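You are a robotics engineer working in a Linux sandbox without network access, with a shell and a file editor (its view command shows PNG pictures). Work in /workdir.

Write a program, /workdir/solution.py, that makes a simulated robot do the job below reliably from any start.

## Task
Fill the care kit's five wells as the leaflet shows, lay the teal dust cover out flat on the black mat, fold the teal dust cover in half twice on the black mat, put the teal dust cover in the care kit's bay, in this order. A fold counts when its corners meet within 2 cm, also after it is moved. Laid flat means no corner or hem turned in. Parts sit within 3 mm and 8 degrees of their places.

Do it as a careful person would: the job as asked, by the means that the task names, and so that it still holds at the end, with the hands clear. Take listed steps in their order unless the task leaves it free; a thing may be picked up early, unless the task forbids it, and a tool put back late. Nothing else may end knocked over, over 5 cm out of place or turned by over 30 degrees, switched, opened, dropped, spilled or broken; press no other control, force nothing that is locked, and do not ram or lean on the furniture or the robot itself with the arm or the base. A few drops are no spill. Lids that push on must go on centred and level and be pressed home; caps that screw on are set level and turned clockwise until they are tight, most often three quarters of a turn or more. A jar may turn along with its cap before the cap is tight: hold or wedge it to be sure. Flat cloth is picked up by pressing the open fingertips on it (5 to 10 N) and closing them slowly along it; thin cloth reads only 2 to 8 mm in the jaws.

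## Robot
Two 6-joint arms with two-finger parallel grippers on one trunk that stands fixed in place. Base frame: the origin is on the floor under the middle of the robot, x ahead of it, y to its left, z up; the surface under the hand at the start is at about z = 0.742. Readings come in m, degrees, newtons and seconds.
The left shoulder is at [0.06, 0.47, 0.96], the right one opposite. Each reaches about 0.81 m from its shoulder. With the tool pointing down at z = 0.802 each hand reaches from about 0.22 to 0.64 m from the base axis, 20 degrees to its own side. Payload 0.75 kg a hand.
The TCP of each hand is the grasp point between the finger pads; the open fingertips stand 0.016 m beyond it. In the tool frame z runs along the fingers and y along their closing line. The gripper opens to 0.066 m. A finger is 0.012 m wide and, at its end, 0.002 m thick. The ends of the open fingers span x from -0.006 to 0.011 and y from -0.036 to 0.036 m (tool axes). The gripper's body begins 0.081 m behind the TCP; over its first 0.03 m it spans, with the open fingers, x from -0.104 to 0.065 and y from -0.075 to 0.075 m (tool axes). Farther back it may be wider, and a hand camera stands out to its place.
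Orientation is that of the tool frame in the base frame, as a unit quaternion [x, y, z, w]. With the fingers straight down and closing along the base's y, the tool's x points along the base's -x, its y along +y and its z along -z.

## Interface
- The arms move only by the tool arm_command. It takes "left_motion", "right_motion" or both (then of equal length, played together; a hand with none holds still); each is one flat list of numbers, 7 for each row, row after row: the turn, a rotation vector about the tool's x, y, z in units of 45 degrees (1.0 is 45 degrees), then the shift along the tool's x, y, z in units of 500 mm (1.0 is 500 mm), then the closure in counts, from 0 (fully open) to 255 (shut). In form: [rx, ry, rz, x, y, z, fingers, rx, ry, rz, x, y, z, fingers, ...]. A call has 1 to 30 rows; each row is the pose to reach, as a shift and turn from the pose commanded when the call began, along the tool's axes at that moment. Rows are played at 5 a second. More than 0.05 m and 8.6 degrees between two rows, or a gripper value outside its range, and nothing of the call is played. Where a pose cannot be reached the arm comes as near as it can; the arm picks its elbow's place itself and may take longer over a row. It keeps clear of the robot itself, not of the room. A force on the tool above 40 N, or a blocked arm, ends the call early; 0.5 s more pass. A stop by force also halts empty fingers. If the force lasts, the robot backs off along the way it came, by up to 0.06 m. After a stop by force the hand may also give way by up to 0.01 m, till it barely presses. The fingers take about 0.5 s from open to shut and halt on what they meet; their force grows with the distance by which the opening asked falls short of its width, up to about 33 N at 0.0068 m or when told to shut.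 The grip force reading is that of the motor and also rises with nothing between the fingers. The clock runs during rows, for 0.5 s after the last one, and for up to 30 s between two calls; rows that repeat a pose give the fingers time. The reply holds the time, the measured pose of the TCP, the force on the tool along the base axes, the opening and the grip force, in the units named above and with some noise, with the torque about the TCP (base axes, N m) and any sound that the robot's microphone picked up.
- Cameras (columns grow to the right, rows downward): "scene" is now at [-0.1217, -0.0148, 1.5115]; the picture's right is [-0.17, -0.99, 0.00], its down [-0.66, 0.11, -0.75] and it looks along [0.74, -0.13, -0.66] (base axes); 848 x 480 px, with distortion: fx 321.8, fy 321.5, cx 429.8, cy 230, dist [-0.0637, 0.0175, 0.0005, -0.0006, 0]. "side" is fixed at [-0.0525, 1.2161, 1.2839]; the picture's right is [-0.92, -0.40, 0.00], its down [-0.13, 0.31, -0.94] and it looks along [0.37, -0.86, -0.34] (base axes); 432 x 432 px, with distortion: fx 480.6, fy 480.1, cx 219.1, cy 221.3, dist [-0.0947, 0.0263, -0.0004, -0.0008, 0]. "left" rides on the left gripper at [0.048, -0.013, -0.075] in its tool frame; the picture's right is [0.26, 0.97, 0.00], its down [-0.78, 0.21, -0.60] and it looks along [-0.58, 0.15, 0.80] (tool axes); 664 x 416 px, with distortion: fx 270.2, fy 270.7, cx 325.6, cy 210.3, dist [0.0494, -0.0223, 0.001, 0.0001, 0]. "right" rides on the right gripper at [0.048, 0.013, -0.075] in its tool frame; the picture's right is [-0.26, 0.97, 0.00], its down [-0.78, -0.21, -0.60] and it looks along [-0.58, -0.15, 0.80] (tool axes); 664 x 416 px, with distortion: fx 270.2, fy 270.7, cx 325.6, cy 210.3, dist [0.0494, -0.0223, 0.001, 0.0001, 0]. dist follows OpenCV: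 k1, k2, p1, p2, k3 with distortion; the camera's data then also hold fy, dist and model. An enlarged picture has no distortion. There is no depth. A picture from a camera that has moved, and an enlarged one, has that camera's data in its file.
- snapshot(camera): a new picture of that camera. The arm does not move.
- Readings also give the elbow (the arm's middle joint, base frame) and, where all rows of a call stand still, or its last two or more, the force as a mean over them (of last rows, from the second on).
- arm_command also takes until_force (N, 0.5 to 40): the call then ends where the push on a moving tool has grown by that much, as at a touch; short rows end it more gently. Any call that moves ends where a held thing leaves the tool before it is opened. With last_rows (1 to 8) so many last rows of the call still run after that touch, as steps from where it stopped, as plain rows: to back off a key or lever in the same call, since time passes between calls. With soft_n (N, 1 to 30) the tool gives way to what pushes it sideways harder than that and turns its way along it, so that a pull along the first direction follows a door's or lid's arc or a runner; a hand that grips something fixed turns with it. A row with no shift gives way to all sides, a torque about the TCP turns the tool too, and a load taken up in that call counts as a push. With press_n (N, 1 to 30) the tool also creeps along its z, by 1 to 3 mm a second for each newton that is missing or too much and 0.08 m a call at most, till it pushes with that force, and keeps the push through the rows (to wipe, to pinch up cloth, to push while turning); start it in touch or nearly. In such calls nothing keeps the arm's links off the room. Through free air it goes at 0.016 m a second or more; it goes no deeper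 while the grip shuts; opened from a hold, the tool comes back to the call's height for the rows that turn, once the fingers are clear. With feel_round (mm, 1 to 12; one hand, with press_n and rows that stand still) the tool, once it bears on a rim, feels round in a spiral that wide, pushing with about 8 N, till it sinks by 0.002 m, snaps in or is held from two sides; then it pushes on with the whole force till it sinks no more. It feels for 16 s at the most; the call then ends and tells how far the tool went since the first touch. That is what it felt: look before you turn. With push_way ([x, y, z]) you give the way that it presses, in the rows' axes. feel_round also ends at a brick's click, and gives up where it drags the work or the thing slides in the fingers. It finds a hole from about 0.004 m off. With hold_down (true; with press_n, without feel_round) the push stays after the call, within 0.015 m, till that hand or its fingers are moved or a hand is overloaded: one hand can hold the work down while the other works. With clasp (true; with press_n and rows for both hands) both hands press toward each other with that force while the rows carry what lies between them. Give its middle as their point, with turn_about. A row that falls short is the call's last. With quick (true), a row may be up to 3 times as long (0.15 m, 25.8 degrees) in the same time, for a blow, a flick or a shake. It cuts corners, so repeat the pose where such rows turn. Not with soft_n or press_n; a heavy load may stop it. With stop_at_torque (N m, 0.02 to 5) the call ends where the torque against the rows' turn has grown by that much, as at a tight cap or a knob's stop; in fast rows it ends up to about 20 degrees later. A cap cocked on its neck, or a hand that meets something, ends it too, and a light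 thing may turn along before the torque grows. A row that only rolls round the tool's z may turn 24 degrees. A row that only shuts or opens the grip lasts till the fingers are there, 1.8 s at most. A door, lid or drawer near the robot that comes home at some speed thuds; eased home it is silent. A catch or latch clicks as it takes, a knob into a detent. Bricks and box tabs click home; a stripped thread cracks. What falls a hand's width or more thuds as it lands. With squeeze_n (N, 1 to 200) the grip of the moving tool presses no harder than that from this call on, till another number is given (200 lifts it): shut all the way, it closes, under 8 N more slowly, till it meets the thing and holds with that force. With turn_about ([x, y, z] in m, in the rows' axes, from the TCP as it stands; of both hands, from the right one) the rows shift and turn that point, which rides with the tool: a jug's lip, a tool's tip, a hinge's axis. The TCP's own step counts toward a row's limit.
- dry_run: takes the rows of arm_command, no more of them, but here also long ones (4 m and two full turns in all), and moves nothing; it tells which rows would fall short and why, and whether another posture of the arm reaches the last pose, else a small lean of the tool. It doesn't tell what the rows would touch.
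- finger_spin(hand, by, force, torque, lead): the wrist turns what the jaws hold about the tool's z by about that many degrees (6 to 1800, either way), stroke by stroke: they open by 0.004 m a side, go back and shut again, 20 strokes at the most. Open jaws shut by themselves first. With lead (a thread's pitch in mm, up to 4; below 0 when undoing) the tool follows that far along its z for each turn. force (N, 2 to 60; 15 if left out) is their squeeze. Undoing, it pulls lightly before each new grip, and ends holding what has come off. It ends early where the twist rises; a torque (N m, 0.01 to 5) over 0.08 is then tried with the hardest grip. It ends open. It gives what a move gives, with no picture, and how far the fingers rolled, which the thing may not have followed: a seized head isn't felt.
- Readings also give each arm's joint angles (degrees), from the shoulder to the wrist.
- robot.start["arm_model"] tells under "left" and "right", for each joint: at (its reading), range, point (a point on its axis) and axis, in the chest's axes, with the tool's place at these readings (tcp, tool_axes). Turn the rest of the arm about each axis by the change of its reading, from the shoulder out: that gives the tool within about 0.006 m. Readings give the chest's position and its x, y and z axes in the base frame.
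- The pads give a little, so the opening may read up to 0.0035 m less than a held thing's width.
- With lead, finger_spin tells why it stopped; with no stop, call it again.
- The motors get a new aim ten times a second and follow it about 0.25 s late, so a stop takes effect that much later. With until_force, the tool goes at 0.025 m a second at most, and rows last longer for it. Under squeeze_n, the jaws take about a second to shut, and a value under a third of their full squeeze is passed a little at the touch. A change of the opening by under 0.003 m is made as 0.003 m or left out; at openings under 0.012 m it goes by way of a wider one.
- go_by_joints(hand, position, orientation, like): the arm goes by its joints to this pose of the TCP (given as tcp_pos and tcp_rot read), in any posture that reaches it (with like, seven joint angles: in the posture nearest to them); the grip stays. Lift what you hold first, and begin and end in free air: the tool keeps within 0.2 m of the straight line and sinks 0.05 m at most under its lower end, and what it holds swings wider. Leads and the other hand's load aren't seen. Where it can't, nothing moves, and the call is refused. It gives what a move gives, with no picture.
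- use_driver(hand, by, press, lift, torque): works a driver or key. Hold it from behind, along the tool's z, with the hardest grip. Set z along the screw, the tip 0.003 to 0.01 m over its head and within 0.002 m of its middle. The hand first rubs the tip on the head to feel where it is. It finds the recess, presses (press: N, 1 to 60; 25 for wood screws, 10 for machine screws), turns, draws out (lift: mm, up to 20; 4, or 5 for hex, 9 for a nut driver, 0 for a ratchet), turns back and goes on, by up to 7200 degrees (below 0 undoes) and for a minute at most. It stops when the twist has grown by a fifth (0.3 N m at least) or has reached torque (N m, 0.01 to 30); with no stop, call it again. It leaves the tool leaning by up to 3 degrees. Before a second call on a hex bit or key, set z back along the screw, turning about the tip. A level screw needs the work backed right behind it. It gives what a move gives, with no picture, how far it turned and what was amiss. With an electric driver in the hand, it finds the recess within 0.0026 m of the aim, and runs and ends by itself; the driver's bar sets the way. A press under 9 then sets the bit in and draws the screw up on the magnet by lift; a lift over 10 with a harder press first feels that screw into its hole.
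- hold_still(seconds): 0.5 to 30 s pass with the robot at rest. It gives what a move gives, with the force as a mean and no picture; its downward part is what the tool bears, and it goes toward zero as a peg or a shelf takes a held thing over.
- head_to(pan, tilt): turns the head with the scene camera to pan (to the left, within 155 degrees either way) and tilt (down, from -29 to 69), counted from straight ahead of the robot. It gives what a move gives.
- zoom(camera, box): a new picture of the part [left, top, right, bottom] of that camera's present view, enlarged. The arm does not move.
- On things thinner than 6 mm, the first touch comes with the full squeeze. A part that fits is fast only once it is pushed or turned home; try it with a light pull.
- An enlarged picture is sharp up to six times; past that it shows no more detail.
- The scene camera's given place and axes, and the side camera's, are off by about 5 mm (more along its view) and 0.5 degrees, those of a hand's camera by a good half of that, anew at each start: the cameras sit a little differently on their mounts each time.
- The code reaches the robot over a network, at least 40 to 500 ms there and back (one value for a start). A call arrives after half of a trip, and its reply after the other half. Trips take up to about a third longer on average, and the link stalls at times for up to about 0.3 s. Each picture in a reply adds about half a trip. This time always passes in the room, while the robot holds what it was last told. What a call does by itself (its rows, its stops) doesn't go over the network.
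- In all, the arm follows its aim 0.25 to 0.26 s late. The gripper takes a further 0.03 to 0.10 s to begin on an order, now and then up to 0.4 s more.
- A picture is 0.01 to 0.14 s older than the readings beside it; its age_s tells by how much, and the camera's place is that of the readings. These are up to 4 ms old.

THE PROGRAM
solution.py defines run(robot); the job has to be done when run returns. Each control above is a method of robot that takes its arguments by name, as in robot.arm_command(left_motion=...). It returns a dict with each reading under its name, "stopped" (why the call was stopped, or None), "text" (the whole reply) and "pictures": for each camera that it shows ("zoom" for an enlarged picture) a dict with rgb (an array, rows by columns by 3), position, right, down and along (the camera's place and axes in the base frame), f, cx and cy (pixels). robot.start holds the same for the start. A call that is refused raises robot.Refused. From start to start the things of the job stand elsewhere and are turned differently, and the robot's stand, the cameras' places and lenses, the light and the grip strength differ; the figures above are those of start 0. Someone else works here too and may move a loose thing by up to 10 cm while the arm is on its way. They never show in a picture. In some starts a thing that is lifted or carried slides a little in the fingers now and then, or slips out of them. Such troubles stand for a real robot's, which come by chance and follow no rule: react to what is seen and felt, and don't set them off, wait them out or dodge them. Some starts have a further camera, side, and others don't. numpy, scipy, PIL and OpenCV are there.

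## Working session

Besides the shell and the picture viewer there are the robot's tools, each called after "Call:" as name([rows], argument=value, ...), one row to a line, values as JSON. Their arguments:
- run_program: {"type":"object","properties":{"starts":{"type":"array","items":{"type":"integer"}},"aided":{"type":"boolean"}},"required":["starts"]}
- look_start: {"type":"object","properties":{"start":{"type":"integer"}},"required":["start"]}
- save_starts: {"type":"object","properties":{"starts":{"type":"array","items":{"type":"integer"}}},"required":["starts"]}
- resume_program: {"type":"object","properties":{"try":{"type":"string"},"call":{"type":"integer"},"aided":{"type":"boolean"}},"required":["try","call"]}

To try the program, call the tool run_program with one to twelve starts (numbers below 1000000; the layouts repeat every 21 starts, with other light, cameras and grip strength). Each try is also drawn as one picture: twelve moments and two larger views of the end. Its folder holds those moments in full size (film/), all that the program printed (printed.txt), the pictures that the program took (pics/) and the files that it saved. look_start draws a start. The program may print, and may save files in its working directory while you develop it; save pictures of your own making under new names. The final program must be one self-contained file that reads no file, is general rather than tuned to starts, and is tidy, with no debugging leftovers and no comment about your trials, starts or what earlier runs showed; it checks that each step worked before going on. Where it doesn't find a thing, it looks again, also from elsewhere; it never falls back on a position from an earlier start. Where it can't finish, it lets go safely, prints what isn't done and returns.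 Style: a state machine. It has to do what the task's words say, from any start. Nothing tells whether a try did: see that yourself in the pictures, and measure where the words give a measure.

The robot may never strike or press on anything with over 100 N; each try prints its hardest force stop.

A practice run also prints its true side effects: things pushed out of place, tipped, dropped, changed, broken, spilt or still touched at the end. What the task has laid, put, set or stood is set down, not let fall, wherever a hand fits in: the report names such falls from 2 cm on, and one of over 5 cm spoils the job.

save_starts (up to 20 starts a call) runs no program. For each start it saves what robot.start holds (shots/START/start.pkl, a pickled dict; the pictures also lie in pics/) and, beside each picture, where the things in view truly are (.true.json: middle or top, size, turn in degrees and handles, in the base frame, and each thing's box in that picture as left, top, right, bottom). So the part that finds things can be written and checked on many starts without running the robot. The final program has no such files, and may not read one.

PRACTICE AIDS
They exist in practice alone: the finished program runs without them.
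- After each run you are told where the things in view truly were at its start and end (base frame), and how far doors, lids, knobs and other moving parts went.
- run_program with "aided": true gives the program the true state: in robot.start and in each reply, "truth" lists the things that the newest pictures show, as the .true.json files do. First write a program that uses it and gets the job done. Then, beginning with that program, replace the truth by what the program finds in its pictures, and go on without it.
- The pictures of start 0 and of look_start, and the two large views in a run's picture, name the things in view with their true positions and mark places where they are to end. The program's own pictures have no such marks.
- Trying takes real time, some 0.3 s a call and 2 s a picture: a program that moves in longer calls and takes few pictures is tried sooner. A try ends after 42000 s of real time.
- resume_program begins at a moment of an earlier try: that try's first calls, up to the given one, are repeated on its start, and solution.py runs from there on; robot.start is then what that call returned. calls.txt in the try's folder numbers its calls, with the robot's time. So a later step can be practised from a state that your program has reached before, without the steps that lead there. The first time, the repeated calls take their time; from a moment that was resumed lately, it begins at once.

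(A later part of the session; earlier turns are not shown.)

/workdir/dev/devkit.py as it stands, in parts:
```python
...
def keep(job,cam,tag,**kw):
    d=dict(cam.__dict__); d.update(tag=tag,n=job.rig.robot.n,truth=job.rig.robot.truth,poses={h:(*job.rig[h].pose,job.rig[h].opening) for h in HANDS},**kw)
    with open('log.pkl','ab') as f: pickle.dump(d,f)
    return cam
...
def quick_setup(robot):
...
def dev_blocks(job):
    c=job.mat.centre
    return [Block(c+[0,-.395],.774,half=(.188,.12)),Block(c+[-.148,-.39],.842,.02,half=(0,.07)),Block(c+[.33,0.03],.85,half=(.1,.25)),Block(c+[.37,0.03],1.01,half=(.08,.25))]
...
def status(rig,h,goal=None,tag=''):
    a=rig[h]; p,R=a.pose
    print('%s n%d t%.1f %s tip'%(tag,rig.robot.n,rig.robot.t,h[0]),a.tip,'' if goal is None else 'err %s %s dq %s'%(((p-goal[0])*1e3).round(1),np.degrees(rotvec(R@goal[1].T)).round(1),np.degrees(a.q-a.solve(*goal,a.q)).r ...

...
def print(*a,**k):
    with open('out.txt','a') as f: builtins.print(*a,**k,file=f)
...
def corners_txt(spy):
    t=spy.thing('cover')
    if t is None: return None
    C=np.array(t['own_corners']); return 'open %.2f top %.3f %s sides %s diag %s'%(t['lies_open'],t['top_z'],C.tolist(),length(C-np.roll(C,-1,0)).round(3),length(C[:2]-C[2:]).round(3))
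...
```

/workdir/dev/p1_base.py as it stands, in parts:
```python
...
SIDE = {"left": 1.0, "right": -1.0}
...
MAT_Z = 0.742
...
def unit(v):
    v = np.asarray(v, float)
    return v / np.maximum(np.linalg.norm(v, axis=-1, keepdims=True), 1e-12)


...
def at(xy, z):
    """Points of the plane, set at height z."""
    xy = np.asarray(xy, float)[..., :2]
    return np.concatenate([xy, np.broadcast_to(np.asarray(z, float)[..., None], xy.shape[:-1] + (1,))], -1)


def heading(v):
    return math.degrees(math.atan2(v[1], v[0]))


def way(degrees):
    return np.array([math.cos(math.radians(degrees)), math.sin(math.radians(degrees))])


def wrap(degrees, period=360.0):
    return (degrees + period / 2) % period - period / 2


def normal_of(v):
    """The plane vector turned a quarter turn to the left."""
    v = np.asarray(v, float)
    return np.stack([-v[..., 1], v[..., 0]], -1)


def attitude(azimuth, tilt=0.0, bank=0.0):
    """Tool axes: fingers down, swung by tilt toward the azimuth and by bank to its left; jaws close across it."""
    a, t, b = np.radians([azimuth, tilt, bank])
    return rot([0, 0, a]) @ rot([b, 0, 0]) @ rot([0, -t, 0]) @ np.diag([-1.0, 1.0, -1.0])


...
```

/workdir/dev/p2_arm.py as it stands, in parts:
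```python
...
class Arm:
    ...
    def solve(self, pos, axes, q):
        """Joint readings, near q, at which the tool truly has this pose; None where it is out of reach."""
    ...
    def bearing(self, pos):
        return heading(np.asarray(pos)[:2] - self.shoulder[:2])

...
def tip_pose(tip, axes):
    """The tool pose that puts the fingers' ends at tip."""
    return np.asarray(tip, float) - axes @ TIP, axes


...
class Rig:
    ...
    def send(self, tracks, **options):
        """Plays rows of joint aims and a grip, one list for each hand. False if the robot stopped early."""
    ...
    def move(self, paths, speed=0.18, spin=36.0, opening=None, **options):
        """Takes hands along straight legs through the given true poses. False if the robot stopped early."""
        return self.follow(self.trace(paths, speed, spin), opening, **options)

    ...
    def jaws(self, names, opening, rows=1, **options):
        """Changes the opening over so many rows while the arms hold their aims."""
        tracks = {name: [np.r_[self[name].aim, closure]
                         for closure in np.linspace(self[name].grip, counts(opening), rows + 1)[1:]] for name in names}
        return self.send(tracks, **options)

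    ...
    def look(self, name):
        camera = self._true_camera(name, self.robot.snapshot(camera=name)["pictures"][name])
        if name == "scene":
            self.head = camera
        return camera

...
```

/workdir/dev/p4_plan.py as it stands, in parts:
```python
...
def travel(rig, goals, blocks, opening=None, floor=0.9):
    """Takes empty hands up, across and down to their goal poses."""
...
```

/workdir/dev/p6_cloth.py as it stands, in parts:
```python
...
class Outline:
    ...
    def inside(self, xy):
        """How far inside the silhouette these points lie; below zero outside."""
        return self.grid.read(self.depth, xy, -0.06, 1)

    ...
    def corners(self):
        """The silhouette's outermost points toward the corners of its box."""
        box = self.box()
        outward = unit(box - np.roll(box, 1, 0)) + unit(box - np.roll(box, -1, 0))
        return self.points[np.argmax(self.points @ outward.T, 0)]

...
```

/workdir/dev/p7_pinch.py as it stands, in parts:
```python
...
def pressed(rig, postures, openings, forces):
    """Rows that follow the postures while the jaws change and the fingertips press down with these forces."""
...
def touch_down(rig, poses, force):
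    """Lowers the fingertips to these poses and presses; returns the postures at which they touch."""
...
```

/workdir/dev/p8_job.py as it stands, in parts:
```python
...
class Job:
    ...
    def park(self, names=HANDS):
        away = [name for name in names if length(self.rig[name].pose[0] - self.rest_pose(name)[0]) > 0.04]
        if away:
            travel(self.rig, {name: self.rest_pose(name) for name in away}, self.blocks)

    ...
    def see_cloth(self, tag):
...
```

```bash
cd /workdir/dev; cat p6_cloth.py p8_job.py
```

```text
# ---------------------------------------------------------------- seeing the cloth

CLOTH = np.array([0.30, 0.44])  # along x and y, once it is laid out
CLOTH_Z = MAT_Z + 0.0012

Tip = collections.namedtuple("Tip", "point inward angle clutter")


def teal(camera):
    """Mask of the cloth's colour."""
    red, green, blue = cv2.split(cv2.GaussianBlur(camera.rgb.astype(np.float32), (0, 0), 0.8))
    cyan = np.minimum(green, blue)
    return (cyan - red > 0.24 * cyan + 4) & (abs(green - blue) < 0.55 * (np.maximum(green, blue) - red))


def dark_lines(camera, mask):
    """The thin shadows that hems and folds throw on the cloth below them, from 0 to 1."""
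    value = cv2.GaussianBlur(np.log(camera.rgb[..., 1:].astype(np.float32).mean(2) + 3), (0, 0), 1.0)
    xx, yy, xy = (cv2.Sobel(value, -1, dx, dy, ksize=3) / 4 for dx, dy in ((2, 0), (0, 2), (1, 1)))
    ridge = (xx + yy) / 2 + np.hypot((xx - yy) / 2, xy)
    within = cv2.erode(mask.astype(np.uint8), np.ones((5, 5), np.uint8)) > 0
    grain = max(float(np.median(ridge[within])), 0.002) if within.any() else 1.0
    return cv2.dilate(np.clip(ridge / (3 * grain) - 1, 0, 1) * within, np.ones((3, 3), np.uint8))


class Outline:
    """The cloth's silhouette and the lines within it, laid onto the mat's plane."""

    def __init__(self, camera, contour, z):
        self.cut_off = bool(((contour < 2) | (contour > camera.size - 3)).any())
        points = camera.ground(ndimage.gaussian_filter1d(contour, 1.0, axis=0, mode="wrap"), z)[:, :2]
        if cv2.contourArea(points.astype(np.float32), True) < 0:
            points = points[::-1]
        closed = np.vstack([points, points[:1]])
        run = np.r_[0, np.cumsum(length(np.diff(closed, axis=0)))]
        marks = np.arange(0, run[-1], 0.001)
        self.points = np.c_[np.interp(marks, run, closed[:, 0]), np.interp(marks, run, closed[:, 1])]
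        self.area = cv2.contourArea(points.astype(np.float32))
        self.grid = Grid(points.min(0) - 0.06, points.max(0) + 0.06, 0.001)
        self.mask = self.grid.fill(points)
        self.centre = self.grid.xy[self.mask].mean(0)
        self.depth = self.grid.cell * (ndimage.distance_transform_edt(self.mask) - ndimage.distance_transform_edt(~self.mask))
        seen = cv2.fillPoly(np.zeros(camera.rgb.shape[:2], np.uint8), [contour.astype(np.int32)], 1)
        self.lines = self.grid.view(camera, z, dark_lines(camera, seen))
        self.tips = self.find_tips()

    def inside(self, xy):
        """How far inside the silhouette these points lie; below zero outside."""
        return self.grid.read(self.depth, xy, -0.06, 1)

    def find_tips(self):
        """The places where the silhouette comes to a point."""
        def opening_angle(reach):
            ahead, behind = (np.roll(self.points, k, 0) - self.points for k in (-reach, reach))
            angle = np.arctan2((normal_of(ahead) * behind).sum(1), (ahead * behind).sum(1)) % (2 * np.pi)
            return np.degrees(angle), unit(unit(ahead) + unit(behind))

        wide, inward = opening_angle(25)
        angle = 0.6 * wide + 0.4 * opening_angle(8)[0]
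        tips = []
        for i in np.flatnonzero((angle == ndimage.minimum_filter1d(angle, 51, mode="wrap")) & (angle < 150)):
            near = self.mask & (length(self.grid.xy - self.points[i]) < 0.035)
            tips.append(Tip(self.points[i], inward[i], angle[i], float(self.lines[near].mean()) if near.any() else 1.0))
        return tips

    def hem_between(self, start, end):
        """The likeliest hem from one point to another: the share of it that shows, and its length."""
        along, offsets = np.linspace(start, end, int(length(end - start) / 0.004)), np.arange(-0.06, 0.0601, 0.002)
        step = length(along[1] - along[0])
        places = along[:, None] + offsets[:, None] * normal_of(unit(end - start))
        shows = np.maximum(self.grid.read(self.lines, places, 0.0, 1), abs(self.inside(places)) < 0.003)
        moves = np.arange(-2, 3)
        detour = 2 * (np.hypot(1, moves * 0.002 / step) - 1)
        cost, origins = abs(offsets) * 1000, []
        for row in shows[1:]:
            options = np.array([np.roll(np.r_[cost, [1e3] * 2], move)[:-2] for move in moves]) + detour[:, None]
            origins.append(moves[options.argmin(0)])
            cost = options.min(0) + 1 - row
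        path = [int(np.argmin(cost + abs(offsets) * 1000))]
        for origin in reversed(origins):
            path.append(path[-1] - origin[path[-1]])
        path = np.array(path[::-1])
        rise = np.diff(ndimage.gaussian_filter1d(offsets[path], 2, mode="nearest"))
        return float(shows[np.arange(len(path)), path].mean()), float(np.hypot(step, rise).sum())

    def long_hems(self):
        """Pairs of tips that look like the ends of a long hem, as (doubt, left tip, right tip), best first."""
        found = []
        for one, two in itertools.combinations([tip for tip in self.tips if tip.angle < 135], 2):
            if CLOTH[1] - 0.09 < length(one.point - two.point) < CLOTH[1] + 0.025:
                share, span = self.hem_between(one.point, two.point)
                ends = sum(2 * tip.clutter + max(0.0, tip.angle - 100) / 100 for tip in (one, two))
                far_side = (one.point[0] + two.point[0]) / 2 > self.centre[0] + 0.02
                doubt = 4 * (1 - share) + 20 * max(0.0, abs(span - CLOTH[1] + 0.005) - 0.01) + ends + 0.3 * far_side
                found.append((doubt, *sorted((one, two), key=lambda tip: -tip.point[1])))
        return sorted(found, key=lambda hem: hem[0])

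    def box(self):
        """Corners of the tightest rectangle: near left, far left, far right, near right."""
        corners = cv2.boxPoints(cv2.minAreaRect(self.points.astype(np.float32))).astype(float)
        return corners[[np.argmax(corners @ way(direction)) for direction in (135, 45, -45, -135)]]

    def corners(self):
        """The silhouette's outermost points toward the corners of its box."""
        box = self.box()
        outward = unit(box - np.roll(box, 1, 0)) + unit(box - np.roll(box, -1, 0))
        return self.points[np.argmax(self.points @ outward.T, 0)]

    def tip_at(self, point):
        near = self.grid.xy[self.mask & (length(self.grid.xy - point) < 0.035)]
        return Tip(point, unit(near.mean(0) - point), 360 * len(near) * self.grid.cell ** 2 / (math.pi * 0.035 ** 2), 0.0)

    def bite(self, spot, jaw_way, widest):
        """Middle and opening of jaws that close through the spot: astride the cloth, or else across its nearer edge."""
        steps, direction = np.arange(-0.06, 0.0601, 0.001), way(jaw_way)
        lines = spot + steps[:, None, None] * direction + np.array([[-0.006], [0.0], [0.006]]) * normal_of(direction)
        free = (self.inside(lines) < 0).all(1)
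        low, high = max(steps[free & (steps < 0)], default=-0.06), min(steps[free & (steps > 0)], default=0.06)
        if high - low < 0.052:
            return spot + direction * (low + high) / 2, min(high - low + 0.018, 0.064)
        edge, sign = (low, 1) if -low < high else (high, -1)
        return spot + direction * (edge + sign * (widest / 2 - 0.007)), widest


def find_cloth(camera, z=CLOTH_Z):
    mask = cv2.morphologyEx(teal(camera).astype(np.uint8), cv2.MORPH_OPEN, np.ones((2, 2), np.uint8))
    mask = cv2.morphologyEx(mask, cv2.MORPH_CLOSE, np.ones((3, 3), np.uint8))
    contours = [c[:, 0].astype(float) for c in cv2.findContours(mask, cv2.RETR_EXTERNAL, cv2.CHAIN_APPROX_NONE)[0]
                if len(c) > 20]
    contours = [c for c in contours if (camera.ray(c)[:, 2] < -0.2).all() and camera.ground(c, z)[:, 0].min() < 0.8]
    if not contours:
        return None
    outline = Outline(camera, max(contours, key=lambda c: cv2.contourArea(c.astype(np.float32))), z)
    return outline if outline.area > 0.003 else None

# ---------------------------------------------------------------- the job

class Job:
    def __init__(self, robot):
        self.rig = Rig(robot)
        self.mat = None
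        self.blocks = []
        self.holder = None
        self.lays = 0
        self.cloth = None
        self.missed = []

    def rest_pose(self, name):
        arm = self.rig[name]
        bearing = SIDE[name] * 30
        return at(arm.shoulder[:2] + 0.28 * way(bearing), 1.06), attitude(bearing)

    def survey(self):
        rig = self.rig
        for name in HANDS:
            rig.jump(name, rig[name].posture(*self.rest_pose(name)))
        for pan, tilt in ((0, 48), (-15, 44), (15, 44), (0, 56)):
            rig.turn_head(pan, tilt)
            mat = find_mat(rig.look("scene"))
            if mat is None:
                continue
            camera = rig.enlarge(at(mat.outline(0.04), MAT_Z))
            fitted = fit_head(camera, mat)
            if fitted is not None:
                true, self.mat = fitted
                rig.head_turn, rig.head_shift = camera.axes.T @ true.axes, (true.pos - camera.pos) @ camera.axes
                rig.head = rig.head.placed(true.axes, true.pos)
                return "calibrate"
        raise Trouble("the black mat is not in sight")

    def calibrate(self):
        rig = self.rig
        for name in HANDS:
            arm, cameras = rig[name], []
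            for attempt in range(3):
                for q, _ in lookouts(arm, self.mat, 10 if attempt == 0 else 6, attempt):
                    rig.jump(name, q)
                    cameras.append(rig.look(name))
                misfit = fit_arm(arm, self.mat, cameras)
                if misfit < 0.5:
                    break
            else:
                raise Trouble(f"the {name} arm could not be calibrated")
            print(f"{name} arm calibrated to {misfit:.2f} px")
            rig.jump(name, arm.posture(*self.rest_pose(name)))
        return "find_kit"


    def park(self, names=HANDS):
        away = [name for name in names if length(self.rig[name].pose[0] - self.rest_pose(name)[0]) > 0.04]
        if away:
            travel(self.rig, {name: self.rest_pose(name) for name in away}, self.blocks)

    # ------------------------------------------------------------ spreading the cloth

    def see_cloth(self, tag):
        for grow in ((0.04, 0.08), (0.2, 0.45)):
            camera = self.rig.enlarge(at(self.mat.place((MAT_HALF + grow) * [[-1, -1], [1, -1], [1, 1], [-1, 1]]), MAT_Z))
            self.cloth = find_cloth(camera)
            hook("see", self, camera, tag)
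            if self.cloth is not None and (self.holder or not self.cloth.cut_off):
                break
        if self.cloth is None:
            raise Trouble("the dust cover is not in sight")
        return self.cloth

    def lies_flat(self, cloth):
        corners = cloth.corners()
        sides = length(corners - np.roll(corners, -1, 0)) - np.tile(CLOTH, 2)
        print("flat?", round(cloth.area / CLOTH.prod(), 3), sides.round(3), abs(self.mat.local(corners)).max(0).round(3))
        return cloth.area > 0.95 * CLOTH.prod() and abs(sides).max() < 0.02 and (abs(self.mat.local(corners)) < MAT_HALF).all()

    def inspect(self):
        self.holder = None
        self.park()
        cloth = self.see_cloth("inspect")
        if self.lies_flat(cloth):
            print("the dust cover lies flat")
            return "fold_once"
        hems = cloth.long_hems()
        print("hems", [round(hem[0], 2) for hem in hems])
        for doubt, *tips in hems:
            if doubt < 1.5 and self.lays < 4:
                pinches = self.plan_pair(cloth, tips)
                if pinches:
                    self.lays += 1
                    return "lay_flat" if self.take(pinches) else "inspect"
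        self.lays = 0
        return "pick_up"

    def plan_pair(self, cloth, tips):
        """Pinches for the left and the right hand at these two tips, or None."""
        pinches = {}
        for name, tip in zip(HANDS, tips):
            pinches[name] = plan_tip_pinch(self.rig[name], cloth, tip, self.blocks)
        if None in pinches.values():
            return None
        gap = between_hands(*(plan.pose() for plan in pinches.values()))
        return pinches if gap > 0.02 else None

    def take(self, pinches):
        """Pinches the cloth; unless every hand gets hold of it, they all put it down again."""
        if len(pinch(self.rig, pinches, self.blocks)) == len(pinches):
            self.missed = []
            return True
        print("a pinch missed the dust cover")
        self.missed += [plan.point for plan in pinches.values()]
        self.put_down(pinches)
        return False

    def put_down(self, names):
        rig = self.rig
        held = [name for name in names if holds(rig[name])]
        if held:
            rig.move({name: [leaned(rig[name], at(rig[name].tip, MAT_Z + 0.012), rig[name].pose[1], 0.585)] for name in held}, 0.1)
        let_go(rig, dict.fromkeys(names, np.zeros(2)))

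    def pick_up(self):
        """Takes the tip that looks most like a corner."""
        cloth, options = self.cloth, []
        for tip, name in itertools.product(cloth.tips, HANDS):
            plan = plan_tip_pinch(self.rig[name], cloth, tip, self.blocks)
            if plan:
                missed = sum(length(point - plan.point) < 0.03 for point in self.missed)
                options.append((max(tip.angle, 100) / 20 + 10 * tip.clutter + 0.3 * plan.cost + missed, name, plan))
        if not options:
            raise Trouble("no hand can pinch the dust cover where it lies")
        _, name, plan = min(options, key=lambda option: option[0])
        if not self.take({name: plan}):
            return "inspect"
        self.holder = name
        return "trail"

    def trail(self):
        """Lets the cloth hang from one hand and trails it over the mat: what hung lowest is a corner."""
        rig, name = self.rig, self.holder
        arm, side, middle = rig[name], SIDE[name], self.mat.centre
        spot, direction = np.array([middle[0] - 0.1, np.clip(-0.16 * side, middle[1] - 0.17, middle[1] + 0.17)]), way(72 * side)
        azimuth, tip = azimuth_of(arm.pose[1]), arm.tip
        carry(rig, {name: [upright(arm, tip + 0.12 * UP, azimuth), upright(arm, at((tip[:2] + spot) / 2, 1.1), azimuth),
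                           upright(arm, at(spot, 1.27), arm.bearing(spot))]}, 0.18)
        rig.wait(1.0)
        carry(rig, {name: [upright(arm, at(spot + direction * out, z), arm.bearing(spot))
                           for out, z in ((0.1, 1.2), (0.22, 1.09), (0.33, 0.99), (0.44, 0.95))]})
        self.direction = direction
        return "take_tail"

    def tail_of(self, cloth):
        tip = min(cloth.tips, key=lambda tip: tip.point @ self.direction)
        outermost = cloth.points[np.argmin(cloth.points @ self.direction)]
        return tip if (tip.point - outermost) @ self.direction < 0.015 else cloth.tip_at(outermost)

    def take_tail(self):
        rig, name, other = self.rig, self.holder, OTHER[self.holder]
        cloth = self.see_cloth("tail")
        tail = self.tail_of(cloth)
        reach = length(at(tail.point, MAT_Z) - rig[name].tip)
        print("tail", tail, "reach", reach)
        if reach > 0.455:
            for _ in range(3):
                plan = plan_tip_pinch(rig[other], cloth, tail, self.blocks)
                if plan is None:
                    break
                if pinch(rig, {other: plan}, self.blocks):
                    return "lay_diagonal"
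                let_go(rig, {other: -self.direction})
                self.park([other])
                cloth = self.see_cloth("tail")
                tail = self.tail_of(cloth)
        self.heap(tail.point + self.direction * min(0.28, 0.7 * reach))
        for _ in range(3):
            self.park()
            cloth = self.see_cloth("tail2")
            tail = self.tail_of(cloth)
            plans = [(plan_tip_pinch(rig[hand], cloth, tail, self.blocks), hand) for hand in HANDS]
            plans = sorted((option for option in plans if option[0]), key=lambda option: option[0].cost)
            if not plans:
                break
            if self.take({plans[0][1]: plans[0][0]}):
                self.holder = plans[0][1]
                return "trail"
        return "inspect"

    def heap(self, place):
        """Sets what the holding hand has down on the mat."""
        name, self.holder = self.holder, None
        arm = self.rig[name]
        place = self.mat.place(np.clip(self.mat.local(place), 0.07 - MAT_HALF, MAT_HALF - 0.07))
        carry(self.rig, {name: [upright(arm, at(place, MAT_Z + 0.04), azimuth_of(arm.pose[1]))]}, 0.16)
        let_go(self.rig, {name: np.zeros(2)}, 0.04)

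    def carry_pair(self, steps, azimuths, speed=0.13):
        """Both hands, level with each other, through steps of (x, y, z, distance between them)."""
        carry(self.rig, {name: [upright(self.rig[name], [x, y + SIDE[name] * apart / 2, z], azimuths[name])
                                for x, y, z, apart in steps] for name in HANDS}, speed)

    def lay_diagonal(self):
        """Held by two opposite corners, the cloth lands as two triangles, with a long hem on top."""
        rig, (x, y) = self.rig, self.mat.centre + [0, 0.02]
        azimuths = {name: -45 * SIDE[name] for name in HANDS}
        middle = (rig["left"].tip + rig["right"].tip) / 2
        self.carry_pair([(x - 0.06, (middle[1] + y) / 2, 1.0, 0.38), (x - 0.12, y, 1.05, 0.44), (x - 0.2, y, 1.03, 0.475)], azimuths)
        rig.wait(0.7)
        self.carry_pair([(x - 0.19, y, 0.99, 0.475), (x + 0.04, y, 0.78, 0.475), (x + 0.09, y, 0.76, 0.475),
                         (x + 0.1, y, 0.752, 0.475)], azimuths, 0.11)
        let_go(rig, {name: way(45 * SIDE[name]) for name in HANDS})
        return "inspect"

    def lay_flat(self):
        """Held by the ends of a long hem, the cloth hangs open and is drawn out over the mat."""
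        rig, (x, y) = self.rig, self.mat.centre - [0, 0.015 * np.sign(self.mat.centre[1]) - 0.005]
        between = rig["left"].tip - rig["right"].tip
        azimuths = {name: azimuth_of(rig[name].pose[1]) + 90 - heading(between) for name in HANDS}
        middle, apart = rig["right"].tip + between / 2, CLOTH[1] - 0.024
        self.carry_pair([(middle[0] / 2 + 0.19, (middle[1] + y) / 2, 0.98, min(length(between), apart)),
                         (x - 0.13, y, 1.09, apart), (x - 0.21, y, 1.07, apart)], azimuths)
        rig.wait(0.7)
        hook("hung", self)
        self.carry_pair([(x - 0.19, y, 1.03, apart), (x + 0.03, y, 0.815, apart), (x + 0.085, y, 0.772, apart),
                         (x + 0.11, y, 0.756, apart + 0.004), (x + 0.118, y, 0.75, apart + 0.006)], azimuths, 0.1)
        let_go(rig, {name: way(30 * SIDE[name]) for name in HANDS})
        return "inspect"

    # ------------------------------------------------------------ folding and stowing

    def fold_path(self, name, plan, goal, height):
        """Poses that take a pinched edge over to the goal without dragging the layer below."""
        span, azimuth = length(goal - plan.point), azimuth_of(plan.axes)
        return [upright(self.rig[name], at(plan.point + share * (goal - plan.point), MAT_Z + max(rise * span, height)), azimuth)
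                for share, rise in ((0.14, 0.17), (0.4, 0.38), (0.6, 0.38), (0.9, 0.11), (1.0, 0.0))]

    def fold_once(self):
        """Both hands bring the far corners onto the near ones."""
        rig, cloth = self.rig, self.cloth
        near_left, far_left, far_right, near_right = (cloth.tip_at(corner) for corner in cloth.corners())
        pinches = self.plan_pair(cloth, (far_left, far_right))
        if pinches is None or not self.take(pinches):
            return "inspect"
        goals = {name: tip.point + 0.014 * tip.inward for name, tip in zip(HANDS, (near_left, near_right))}
        carry(rig, {name: self.fold_path(name, pinches[name], goals[name], 0.012) for name in HANDS}, 0.09)
        hook("folded", self, goals)
        let_go(rig, {name: way(180 - 30 * SIDE[name]) for name in HANDS})
        self.park()
        self.see_cloth("fold1")
        return "fold_twice"

    def fold_twice(self):
        """One hand brings the middle of one end of the strip onto the other end."""
        rig, cloth = self.rig, self.cloth
        name = "left" if self.mat.centre[1] > 0 else "right"
        box = cloth.box()
        ends = [box[:2].mean(0), box[2:].mean(0)][::int(SIDE[name])]
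        along = unit(ends[1] - ends[0])
        plan = plan_pinch(rig[name], cloth, ends[0] + 0.018 * along, heading(along), self.blocks, 0.044, thickness=0.004)
        if plan is None or not self.take({name: plan}):
            return None
        goal = ends[1] - 0.015 * along
        carry(rig, {name: self.fold_path(name, plan, goal, 0.016)}, 0.09)
        hook("folded", self, {name: goal})
        let_go(rig, {name: along}, 0.03)
        self.park()
        self.see_cloth("fold2")
        self.direction = along
        return "stow"

    def stow(self):
        """The right hand takes all layers by their free end and draws the packet out in the bay."""
        rig, cloth, arm = self.rig, self.cloth, self.rig["right"]
        box = cloth.box()
        ends = sorted([box[:2].mean(0), box[2:].mean(0)], key=lambda end: -end @ self.direction)
        along = unit(ends[1] - ends[0])
        plan = plan_pinch(arm, cloth, ends[0] + 0.02 * along, heading(along), self.blocks, 0.055, thickness=0.008)
        if plan is None or not self.take({"right": plan}):
            return None
        x, y = self.bay
        azimuth = azimuth_of(plan.axes)
        turned = azimuth + wrap(-heading(along), 180)
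        turned += 180 * (wrap(turned - 10) < -90) * (abs(turned + 180 - azimuth) < 120)
        carry(rig, {"right": [upright(arm, at(plan.point + 0.08 * along, 0.86), azimuth),
                              upright(arm, at(plan.point + 0.16 * along, 1.0), azimuth),
                              upright(arm, [x - 0.04, y + 0.15, 1.02], (azimuth + turned) / 2),
                              upright(arm, [x - 0.1, y, 1.0], turned)]}, 0.11)
        rig.wait(1.0)
        carry(rig, {"right": [upright(arm, [x + ahead, y, z], turned)
                              for ahead, z in ((-0.09, 0.96), (0.06, 0.8), (0.095, 0.772), (0.11, 0.762))]}, 0.09)
        let_go(rig, {"right": np.zeros(2)}, 0.035)
        self.park()
        hook("bay", self)
        return None

    def recover(self):
        """After a slip: sets down what a hand still holds, and looks afresh."""
        held = [name for name in HANDS if holds(self.rig[name])]
        if len(held) == 1:
            self.holder = held[0]
            let_go(self.rig, {OTHER[held[0]]: np.zeros(2)})
            self.park([OTHER[held[0]]])
            return "trail"
        self.put_down(HANDS)
        return "inspect"
```

```bash
cd /workdir/dev; cat devkit.py exp9.py run9.py view.py mk.sh
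```

```text
# ================= DEV
import pickle, time, os, json, io, glob
np.set_printoptions(precision=4,suppress=True,linewidth=200)
class Spy:
    def __init__(s,robot): s._r=robot; s.start=robot.start; s.Refused=robot.Refused; s.n=0; s.truth=robot.start.get('truth'); s.t=robot.start.get('t',0); s.last=robot.start
    def __getattr__(s,k):
        f=getattr(s._r,k)
        def g(**kw):
            s.n+=1; r=f(**kw)
            if r.get('truth'): s.truth=r['truth']
            if 't' in r: s.t=r['t']; s.last=r
            if r.get('stopped'): print('   [stopped]',s.n,r['stopped'])
            for key in r:
                if 'short' in key or 'sound' in key or 'hear' in key: print('   [reply]',s.n,key,r[key])
            return r
        return g
    def thing(s,n):
        for t in s.truth or []:
            if n in t['name']: return t
LOG=[]
def keep(job,cam,tag,**kw):
    d=dict(cam.__dict__); d.update(tag=tag,n=job.rig.robot.n,truth=job.rig.robot.truth,poses={h:(*job.rig[h].pose,job.rig[h].opening) for h in HANDS},**kw)
    with open('log.pkl','ab') as f: pickle.dump(d,f)
    return cam
def start_key(robot):
    s=robot.start['pictures']['scene']; return '%.1f_%.1f_%.1f'%(s['f'],s['cx'],s['cy'])
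def ckpt(job,**kw):
    rig=job.rig; spy=rig.robot; rig.robot=None; head=rig.head
    if head is not None: rig.head=copy.copy(head); rig.head.rgb=None
    with open('ckpt_%d.pkl'%spy.n,'wb') as f: pickle.dump(dict(key=np.r_[spy.t,spy.last['left_tcp_pos'],spy.last['right_tcp_pos']],n=spy.n,blob=dumps(job),kw=kw),f)
    rig.robot=spy; rig.head=head
class _P(pickle.Pickler):
    def persistent_id(s,o):
        if isinstance(o,type) and globals().get(o.__name__) is o and o.__module__==Job.__module__: return o.__name__
class _U(pickle.Unpickler):
    def persistent_load(s,n): return globals()[n]
def dumps(o):
    b=io.BytesIO(); _P(b,protocol=2).dump(o); return b.getvalue()
def loads(b): return _U(io.BytesIO(b)).load()
def resumed(robot):
    st=robot.start; key=np.r_[st['t'],st['left_tcp_pos'],st['right_tcp_pos']]; best=None
    for fn in glob.glob('/workdir/runs/*/ckpt_*.pkl'):
        d=pickle.load(open(fn,'rb')); e=abs(d['key']-key)@np.r_[.01,np.ones(6)]
        if best is None or e<best[0]: best=e,fn,d
    print('resumed from',best[:2]); job=loads(best[2]['blob']); spy=Spy(robot); spy.n=best[2]['n']; job.rig.robot=spy; job.rig.note(dict(st,stopped=None)); job.kw=best[2]['kw']
    return spy,job,job.rig
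def use_cal(job,fn):
    d=pickle.load(open(fn,'rb')); rig=job.rig
    for h in HANDS: rig[h].fit=d[h]
    job.mat=Mat(*d['mat']); rig.head_turn,rig.head_shift=d['head']; rig.look('scene')
def quick_setup(robot):
    if robot.start['t']>0: return resumed(robot)
    spy=Spy(robot); job=Job(spy); rig=job.rig; fn='/workdir/dev/cache/cal_%s.pkl'%start_key(robot)
    job.survey()
    if os.path.exists(fn): use_cal(job,fn)
    else:
        job.calibrate(); d={h:rig[h].fit for h in HANDS}; d['mat']=(job.mat.centre,job.mat.turn); d['head']=(rig.head_turn,rig.head_shift)
        pickle.dump(d,open('cal_%s.pkl'%start_key(robot),'wb'))
    return spy,job,rig
def dev_blocks(job):
    c=job.mat.centre
    return [Block(c+[0,-.395],.774,half=(.188,.12)),Block(c+[-.148,-.39],.842,.02,half=(0,.07)),Block(c+[.33,0.03],.85,half=(.1,.25)),Block(c+[.37,0.03],1.01,half=(.08,.25))]
def own(spy): return np.array(spy.thing('cover')['own_corners'])
def status(rig,h,goal=None,tag=''):
    a=rig[h]; p,R=a.pose
    print('%s n%d t%.1f %s tip'%(tag,rig.robot.n,rig.robot.t,h[0]),a.tip,'' if goal is None else 'err %s %s dq %s'%(((p-goal[0])*1e3).round(1),np.degrees(rotvec(R@goal[1].T)).round(1),np.degrees(a.q-a.solve(*goal,a.q)).round(2)),'F',a.force,'w',a.opening,lean(rig,h))

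import builtins
def print(*a,**k):
    with open('out.txt','a') as f: builtins.print(*a,**k,file=f)
def cover(spy):
    t=spy.thing('cover')
    return None if t is None else 'open %.2f top %.3f corners %s'%(t['lies_open'],t['top_z'],t['own_corners'])
_send=Rig.send
def _logged_send(self,tracks,**o):
    ok=_send(self,tracks,**o)
    with open('joints.pkl','ab') as f:
        pickle.dump(dict(n=self.robot.n,ok=ok,moved=list(tracks),**{h:(self[h].aim.copy(),self[h].q.copy(),self[h].force,np.array(self.robot.last[h+'_torque']),self[h].adrift,self[h].jacobian(*[self[h].chain(self[h].q)[i] for i in (0,2,3)]),self[h].load(*[self[h].chain(self[h].q)[i] for i in (0,2,3)])) for h in HANDS}),f)
    return ok
Rig.send=_logged_send
def variant(tag):
    for k in range(100):
        try: os.mkdir('/workdir/dev/cache/var_%s_%d'%(tag,k)); return k
        except FileExistsError: pass
def lean(rig,h): R=rig[h].pose[1]; return 'bank %.2f tilt %.2f'%(np.degrees(np.arcsin(R[2,1])),np.degrees(np.arcsin(R[2,0])))
def corners_txt(spy):
    t=spy.thing('cover')
    if t is None: return None
    C=np.array(t['own_corners']); return 'open %.2f top %.3f %s sides %s diag %s'%(t['lies_open'],t['top_z'],C.tolist(),length(C-np.roll(C,-1,0)).round(3),length(C[:2]-C[2:]).round(3))
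PICS={'hover':False,'down':True,'lift':True}
def hook(kind,*a):
    if kind in('hover','down','shut','lift'):
        rig,P=a
        for h,p in P.items():
            if kind=='hover': print('  PINCH',h,'cost %.2f'%p.cost,p.point,'w %.3f az %.0f tilt %.0f'%(p.opening,p.azimuth,p.tilt),p.layers,p.still)
            else: status(rig,h,None,'  '+kind+' off %s'%((rig[h].pose[0]-p.pose(.035*(kind=='lift'),None if kind=='down' else 0)[0])*1e3).round(1))
            if PICS.get(kind): keep(JOB,rig.look(h),kind+h[0])
    elif kind=='open':
        rig,P=a; print('  opened',corners_txt(rig.robot))
        for h in P: keep(JOB,rig.look(h),kind+h[0])
    elif kind=='see':
        job,cam,tag=a; keep(job,cam,tag); print('SEE',tag,job.rig.robot.n,corners_txt(job.rig.robot),'area',job.cloth and round(job.cloth.area,4))
    elif kind=='hung':
        job=a[0]; y=job.mat.centre[1]; keep(job,job.rig.enlarge(np.array([[.27,y-.28,1.09],[.27,y+.28,1.09],[.27,y,.74]])),'hung'); print('HUNG',corners_txt(job.rig.robot),[job.rig[h].opening for h in HANDS])
    elif kind=='folded':
        job,goals=a
        for h in goals: status(job.rig,h,None,'  folded goal %s'%goals[h]); keep(job,job.rig.look(h),'folded'+h[0])
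        print('  ',corners_txt(job.rig.robot))
    elif kind=='bay':
        job=a[0]; x,y=job.bay; keep(job,job.rig.enlarge(at([[x-.25,y-.16],[x-.25,y+.16],[x+.2,y-.16],[x+.2,y+.16]],MAT_Z)),'bay'); print('BAY',corners_txt(job.rig.robot))
def drive(job,state,limit):
    global JOB; JOB=job; spy=job.rig.robot
    while state and spy.t<limit:
        print('== STATE',state,spy.n,'t %.0f'%spy.t); ckpt(job,state=state)
        try: state=getattr(job,state)()
        except Slip as e: print('SLIP',e); state='recover'
        except Trouble as e: print('TROUBLE',e); state='recover' if state!='recover' else None
    print('== END',state,spy.n,spy.t); ckpt(job,state=state)
def first(g): return next(iter(g),None)
def shot(job,tag,pts): keep(job,job.rig.enlarge(np.array(pts)),tag); print(tag,corners_txt(job.rig.robot))
def pair_of(rig,options):
    options={n:list(o) for n,o in options.items()}
    for a,b in sorted(itertools.product(options['left'],options['right']),key=lambda p:p[0].cost+p[1].cost):
        if between_hands(a.pose(),b.pose(),a.opening)>.02: return dict(left=a,right=b)
def edge_of(cloth,point,out):
    st=np.arange(-.05,.05,.0005); return point+out*st[cloth.inside(point+st[:,None]*out)>0].max()
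def held_path(rig,plans,steps,spread=0.0):
    # steps: (middle xy, rise, turn)
    mid=np.mean([p.pose(0,0)[0]+p.pose(0,0)[1]@TIP for p in plans.values()],0)
    paths={}
    for n,p in plans.items():
        pos,axes=p.pose(0,0); off=pos+axes@TIP-mid; off[:2]+=unit(off[:2])*spread/2
        paths[n]=[leaned(rig[n],at(xy,mid[2]+rise)+rot(UP*math.radians(t))@off,rot(UP*math.radians(t))@axes,.585) for xy,rise,t in steps]
    return paths
def moved(plan,finger,turn,base):
    p=copy.copy(plan); p.azimuth+=turn; p.base=base; p.point=finger-p.still*way(p.azimuth+90)*p.opening/2; return p
def finger_of(p): return p.point+p.still*way(p.azimuth+90)*p.opening/2
def unpinch(rig,plans,rise,sweep=0):
    P={n:[leaned(rig[n],p.pose(rise+.003*s,.066*s)[0]+p.pose(0,.066*s)[1]@TIP,p.pose(0,.066*s)[1],.587) for s in (.25,.5,.75,1)] for n,p in plans.items()}
    rig.move(P,speed=.018,opening=.066); hook('open',rig,plans)
    if sweep:
        rig.move({n:[(P[n][-1][0]+at(-p.still*way(p.azimuth+90)*d,z),P[n][-1][1]) for d,z in ((.002,.002),(.055,.002))] for n,p in plans.items()},speed=.04)
    rig.move({n:[leaned(rig[n],rig[n].tip+.06*UP,rig[n].pose[1],.587)] for n in plans},speed=.08)
def crease1(job):
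    rig=job.rig; cloth=job.see_cloth('flat'); nl,fl,fr,nr=cloth.corners(); box=cloth.box(); c=job.mat.centre
    across=unit(box[1]-box[0]); along=unit(box[0]-box[3]); opts={}
    for name,near,far in (('left',nl,fl),('right',nr,fr)):
        out=SIDE[name]*along; edge=edge_of(cloth,(near+far)/2-.005*across,out)
        opts[name]=pinch_options(rig[name],edge-out*.014,heading(across),.06,(1,1),0,job.blocks)
    plans=pair_of(rig,opts)
    held=pinch(rig,plans,job.blocks); print('held',held)
    if len(held)<2: return False
    s=-np.sign(c[1]); phi=s*24; n=way(phi); turn=phi-heading(across)
    end=c+[-.028,np.clip(-.14*s-c[1],-.01,.01)]+.072*n; mid=(plans['left'].point+plans['right'].point)/2; top=.128
    carry(rig,held_path(rig,plans,[(mid,.1,0),(end-n*(top+.012),top+.045,turn)],.003),.1)
    rig.wait(.7); shot(job,'hung',[[.3,c[1]-.26,.95],[.5,c[1]+.26,.95],[.5,c[1]-.26,.95],[.3,c[1],.74]])
    carry(rig,held_path(rig,plans,[(end-n*b,z,turn) for b,z in ((top+.007,top+.01),(.026,.035),(.007,.013),(0,.007))],.003),.08)
    print('laid',corners_txt(rig.robot))
    let_go(rig,{h:n for h in HANDS},.05)
    job.park(); job.see_cloth('fold1'); return True
def strip_axes(cloth):
    (cx,cy),(w,h),a=cv2.minAreaRect(cloth.points.astype(np.float32)); u=way(a if w>h else a+90)
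    return np.array([cx,cy]),u,max(w,h),min(w,h)
def press_corner(job,name,corner,inward):
    rig=job.rig; az=rig[name].bearing(corner)
    P=lambda d,z:leaned(rig[name],at(corner+inward*d,MAT_Z+z),attitude(az))
    travel(rig,{name:P(.012,.04)},job.blocks,0.008)
    print('before',corners_txt(rig.robot))
    touch_down(rig,{name:P(.008,.003)},4.0); rig.wait(1.0); print('pressed',corners_txt(rig.robot)); keep(job,rig.look(name),'pressed')
    rig.move({name:[P(.008,.04)]},speed=.06); rig.wait(.5); print('after',corners_txt(rig.robot)); keep(job,rig.look(name),'unpressed')
    job.park()
def plait(job,W=.052):
    rig=job.rig; cloth=job.see_cloth('strip'); c=job.mat.centre; s=-np.sign(c[1])
    mid,u,L,B=strip_axes(cloth); u=u*np.sign(u[1]*-s); n=normal_of(u)*s  # u: from the held end into the strip, n: toward the crease
    near,far=('right','left') if s>0 else ('left','right'); opts={}; print('strip',mid,u,L,B)
    for name,sg,inset in ((near,-1,.024),(far,1,.022)):
        side=edge_of(cloth,mid-u*(L/2-.06)+sg*n*B/2,sg*n); end=edge_of(cloth,side-sg*n*inset-u*.06,-u)
        opts[name]=[p for p in pinch_options(rig[name],end+u*(W/2-.007),heading(u),W,(0,2),1,job.blocks) if SIDE[name]*wrap(p.azimuth-heading(u))<0]
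    plans=pair_of(rig,opts)
    held=pinch(rig,plans,job.blocks); print('held',held,corners_txt(rig.robot))
    if len(held)<2: return False
    F=np.mean([finger_of(p) for p in plans.values()],0); turn=-heading(u); y=np.clip(-.03,c[1]-.15,c[1]+.15); x=c[0]-.275
    carry(rig,held_path(rig,plans,[(F+.06*u,.14,0),((F+.12*u+[x+.1,y])/2,.3,turn/2),([x+.1,y],.42,turn),([x,y],.42,turn)]),.14)
    rig.wait(.6)
    carry(rig,held_path(rig,plans,[([x+a,y],z,turn) for a,z in ((0,.31),(.06,.26),(.2,.24))]),.12)
    shot(job,'hung2',[[.2,-.2,1.05],[.2,.2,1.05],[.2,0,.68],[.5,0,1.05]])
    carry(rig,held_path(rig,plans,[([x+a,y],z,turn) for a,z in ((.325,.235),(.35,.19),(.355,.15))]),.1)
    job.plans,job.u,job.near,job.far,job.s,job.W=plans,u,near,far,s,W
    return True
def unpinch2(rig,plans,rise,sweep,lift=.014):
    def pose(p,s,ahead=0,up=0):
        out=-p.still*way(p.azimuth+90); pos,axes=p.pose(rise,0); inner=pos+axes@TIP
        axes=attitude(p.azimuth,p.tilt,-p.still*math.degrees(lift/.066)*s+p.still*6.8*(1-s))
        return tip_pose(inner-p.still*axes[:,1]*.033*s+at(out*ahead,up),axes)
    rig.move({n:[pose(p,s) for s in (.25,.5,.75,1)] for n,p in plans.items()},speed=.02,opening=.066); hook('open',rig,plans)
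    if sweep:
        rig.move({n:[pose(p,1,a,z) for a,z in ((.002,.003),(.05,.003))] for n,p in plans.items()},speed=.04); print('swept',corners_txt(rig.robot))
    rig.move({n:[leaned(rig[n],rig[n].tip+.06*UP,rig[n].pose[1],.587)] for n in plans},speed=.08)
def fold_back(job,rise,sweep):
    rig=job.rig; plans,u,near,far,s,W=job.plans,job.u,job.near,job.far,job.s,job.W
    cloth=job.see_cloth('half')
    P=cloth.points; sg=-s  # side of the hems
    tipH=P[np.argmax(P@unit([-1,sg]))]; tipC=P[np.argmax(P@unit([-1,-sg]))]; print('free end',tipH,tipC)
    d=unit((rig['left'].tip+rig['right'].tip)[:2]/2-(tipH+tipC)/2); e=normal_of(d)*s; turn=heading(d)-heading(u)
    apart=length(finger_of(plans[near])-finger_of(plans[far]))
    goal={near:tipH+e*.024+d*(W-.007),far:tipH+e*(.024+apart)+d*(W-.007)}; G=(goal[near]+goal[far])/2
    carry(rig,held_path(rig,plans,[(G+d*a,z,turn) for a,z in ((.115,.135),(.045,.065),(.014,.03),(.003,.016+rise))]),.08)
    ends={h:moved(plans[h],goal[h],turn,MAT_Z+.004) for h in HANDS}
    rig.move({h:[p.pose(rise,0)] for h,p in ends.items()},speed=.03)
    for h in HANDS: status(rig,h,ends[h].pose(rise,0),'  placed')
    print('placed',corners_txt(rig.robot))
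    for h in HANDS: keep(job,rig.look(h),'placed'+h[0])
    unpinch2(rig,ends,rise,sweep)
    job.park(); job.see_cloth('fold2'); return True
def spread_out(rig,plans,force):
    # the pinch played backward
    postures={n:[q] for n,q in touch_down(rig,{n:p.pose(0,0) for n,p in plans.items()},force).items()}
    print('  down',corners_txt(rig.robot))
    for n,p in plans.items(): status(rig,n,p.pose(0,0),'  pressed'); keep(JOB,rig.look(n),'placed'+n[0])
    for share in np.linspace(0,1,13)[1:]:
        for n,p in plans.items():
            q=rig[n].solve(*p.pose(0,share*p.opening),postures[n][-1]); postures[n].append(postures[n][-1] if q is None else q)
    rig.send(pressed(rig,postures,{n:p.opening for n,p in plans.items()},(force,force)))
    for n,p in plans.items(): status(rig,n,p.pose(),'  opened')
    hook('open',rig,plans)
    rig.move({n:[leaned(rig[n],rig[n].tip+.06*UP,rig[n].pose[1],.587)] for n in plans},speed=.08)
def stow(job,W=.06):
    rig=job.rig; cloth=job.see_cloth('packet'); mid,u,L,B=strip_axes(cloth); u=u*np.sign(u[0]); print('packet',mid,u,L,B); n=normal_of(u)
    p=mid+u*(L/2-.04); p=(edge_of(cloth,p+n*B/2,n)+edge_of(cloth,p-n*B/2,-n))/2; end=edge_of(cloth,p+u*.03,u)
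    plan=first(pinch_options(rig['right'],end-u*(W/2-.008),heading(u),W,(4,0),-1,job.blocks)); plans={'right':plan}
    if not pinch(rig,plans,job.blocks): return False
    print('lifted',corners_txt(rig.robot))
    F=finger_of(plan); turn=-heading(u); x,y=job.bay; hang=.22-W+.008
    carry(rig,held_path(rig,plans,[(F-u*.04,.09,0),(F-u*.08,hang+.05,0),(F-u*.05,hang+.1,0),([x-.08,y+.12],hang+.1,turn),([x-.11,y],hang+.08,turn),([x-.125,y],hang+.03,turn)]),.12)
    rig.wait(1.0); shot(job,'hung3',[[.3,y-.2,1.0],[.3,y+.2,1.0],[.3,y,.72],[.66,y,.8]])
    carry(rig,held_path(rig,plans,[([x+a,y],z,turn) for a,z in ((-.125,hang+.012),(-.095,hang-.012),(-.025,hang-.05),(.04,.07),(.07,.03),(.073,.008))]),.07)
    ends={'right':moved(plan,np.array([x+.073,y]),turn,MAT_Z+.002)}; print('placed',corners_txt(rig.robot))
    spread_out(rig,ends,3.0)
    job.park(); hook('bay',job); return True
def run(robot):
    global JOB
    t0=time.time(); spy,job,rig=quick_setup(robot); JOB=job; job.blocks=dev_blocks(job); job.bay=job.mat.centre+[.035,-.395]; rig.look('scene')
    st=job.kw['state']; PICS.update(down=False,lift=True,open=True)
    try:
        if st=='fold_once' and crease1(job): st='fold_twice'; ckpt(job,state=st); print('== CKPT',spy.n)
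        if st=='fold_twice' and plait(job): st='half'; ckpt(job,state=st); print('== CKPT',spy.n)
        if st=='half' and fold_back(job,0.002,1): st='stow'; ckpt(job,state=st); print('== CKPT',spy.n)

    except Exception:
        import traceback; print(traceback.format_exc())
    print(time.time()-t0)
import sys,pickle,glob,re,numpy as np,cv2
def load(run):
    L=[]
    with open(f'/workdir/runs/{run}/log.pkl','rb') as f:
        while True:
            try: L.append(pickle.load(f))
            except EOFError: return L
def sheet(ims,n,w,out='a.png'):
    T=[]
    for tag,im in ims:
        h=int(w*482/848); s=min(w/im.shape[1],h/im.shape[0]); r=cv2.resize(im,None,fx=s,fy=s,interpolation=cv2.INTER_AREA); c=np.zeros((h,w,3),np.uint8); c[:r.shape[0],:r.shape[1]]=r[:h,:w]
        cv2.putText(c,tag,(3,13),0,.45,(255,0,0),1); T.append(c)
    while len(T)%n: T.append(T[0]*0)
    cv2.imwrite('/workdir/pics/'+out,np.vstack([np.hstack(T[i:i+n]) for i in range(0,len(T),n)])[...,::-1])
if __name__=='__main__':
    pat,n,w=sys.argv[1],int(sys.argv[2]),int(sys.argv[3]); ims=[]
    for run in sys.argv[4:]:
        for e in load(run):
            if re.search(pat,e['tag']): ims.append((f"{run.split('start')[1]}:{e['n']} {e['tag']}",e.get('drawn',e['rgb'])))
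    sheet(ims,n,w); print(len(ims))
#!/bin/sh
cd /workdir/dev; cat p[0-8]*.py devkit.py "$@" > ../solution.py; python3 -m py_compile ../solution.py && echo built
```

```bash
cd /workdir/dev; cat > exp11.py <<'EOF'
def edge_of(cloth,point,out):
    st=np.arange(-.05,.05,.0005); return point+out*st[cloth.inside(point+st[:,None]*out)>0].max()
class Page:
    def __init__(s,arm,hem,inward,tilt=0):
        s.hem,s.inward=hem,inward
        s.az=min((heading(inward)-90,heading(inward)+90),key=lambda a:abs(wrap(a-arm.bearing(hem))))
        s.sg=np.sign(way(s.az+90)@inward); s.tilt=tilt
    def pose(s,a,h,w,bank=0.0):
        axes=attitude(s.az,s.tilt,s.sg*bank)
        return tip_pose(at(s.hem+s.inward*a*1e-3,MAT_Z+h*1e-3+.0004+.002*math.sin(math.radians(max(bank,0))))+s.sg*axes[:,1]*w*1e-3/2,axes)
def page(job,name,hem,inward,rise,slide,tag,b0=1.0,w0=50,push=4):
    rig=job.rig; P=Page(rig[name],hem,inward); w=w0-6-push
    print('---',tag,name,hem,rise,slide)
    travel(rig,{name:P.pose(-6,30,w0,b0)},job.blocks,w0*1e-3,floor=.81)
    post={name:[touch_down(rig,{name:P.pose(-6,0,w0,b0)},3.0)[name]]}
    for k in np.linspace(0,1,5)[1:]: post[name].append(rig[name].solve(*P.pose(-6+(6+push)*k,0,w0-(6+push)*k,b0),post[name][-1]))
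    rig.send(pressed(rig,post,{name:w*1e-3},(3.0,2.0))); status(rig,name,P.pose(push,0,w,b0),' pushed')
    rig.move({name:[P.pose(a,h,w,b) for a,h,b in rise]},speed=.025,spin=25); a,h,b=rise[-1]; status(rig,name,P.pose(a,h,w,b),' risen'); keep(job,rig.look(name),tag+'risen')
    rig.move({name:[P.pose(a,h,w,b) for a,h,b in slide]},speed=.025,spin=25); a,h,b=slide[-1]; status(rig,name,P.pose(a,h,w,b),' slid'); keep(job,rig.look(name),tag+'slid')
    rig.move({name:[P.pose(a,h,0,b)]},speed=.014,opening=0.0); rig.jaws([name],0.0); status(rig,name,None,' shut'); keep(job,rig.look(name),tag+'shut')
    rig.move({name:[P.pose(a-20,h+4,60,b)]},speed=.03,opening=.06)
    rig.move({name:[P.pose(a-45,h+40,60,0)]},speed=.08); keep(job,rig.look(name),tag+'left'); print(corners_txt(rig.robot))
def run(robot):
    global JOB
    t0=time.time(); spy,job,rig=quick_setup(robot); JOB=job; job.blocks=dev_blocks(job); rig.look('scene')
    V=[('A','left',.25,[(7,8,0),(12,17,0),(18,25,0)],[(26,14,0),(30,4,0)],{}),
       ('B','right',.25,[(7,8,20),(10,12,35)],[(22,8,35),(32,4,35)],{}),
       ('C','left',.55,[(9,8,0),(18,17,0),(27,25,0)],[(34,14,0),(36,4,0)],{}),
       ('D','right',.55,[(10,6,30),(15,12,30)],[(25,9,30),(35,4,30)],dict(b0=30,push=5)),
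       ('E','left',.4,[(5,8,0),(8,17,0),(12,25,0)],[(22,14,0),(28,4,0)],{}),
       ('F','right',.4,[(8,10,0),(16,24,0),(28,38,0)],[(36,26,0),(42,12,0)],{})]
    try:
        for i,(tag,name,share,rise,slide,kw) in enumerate(V):
            if i%2==0: job.park(); cloth=job.see_cloth('flat')
            nl,fl,fr,nr=cloth.corners(); near,far=(nl,fl) if name=='left' else (nr,fr)
            out=normal_of(unit(far-near))*SIDE[name]; hem=edge_of(cloth,near+(far-near)*share,out)
            try: page(job,name,hem,-out,rise,slide,tag,**kw)
            except Trouble as e: print('TROUBLE',e)
    except Exception:
        import traceback; print(traceback.format_exc())
    print(time.time()-t0)
EOF
./mk.sh exp11.py
```

```text
built
```

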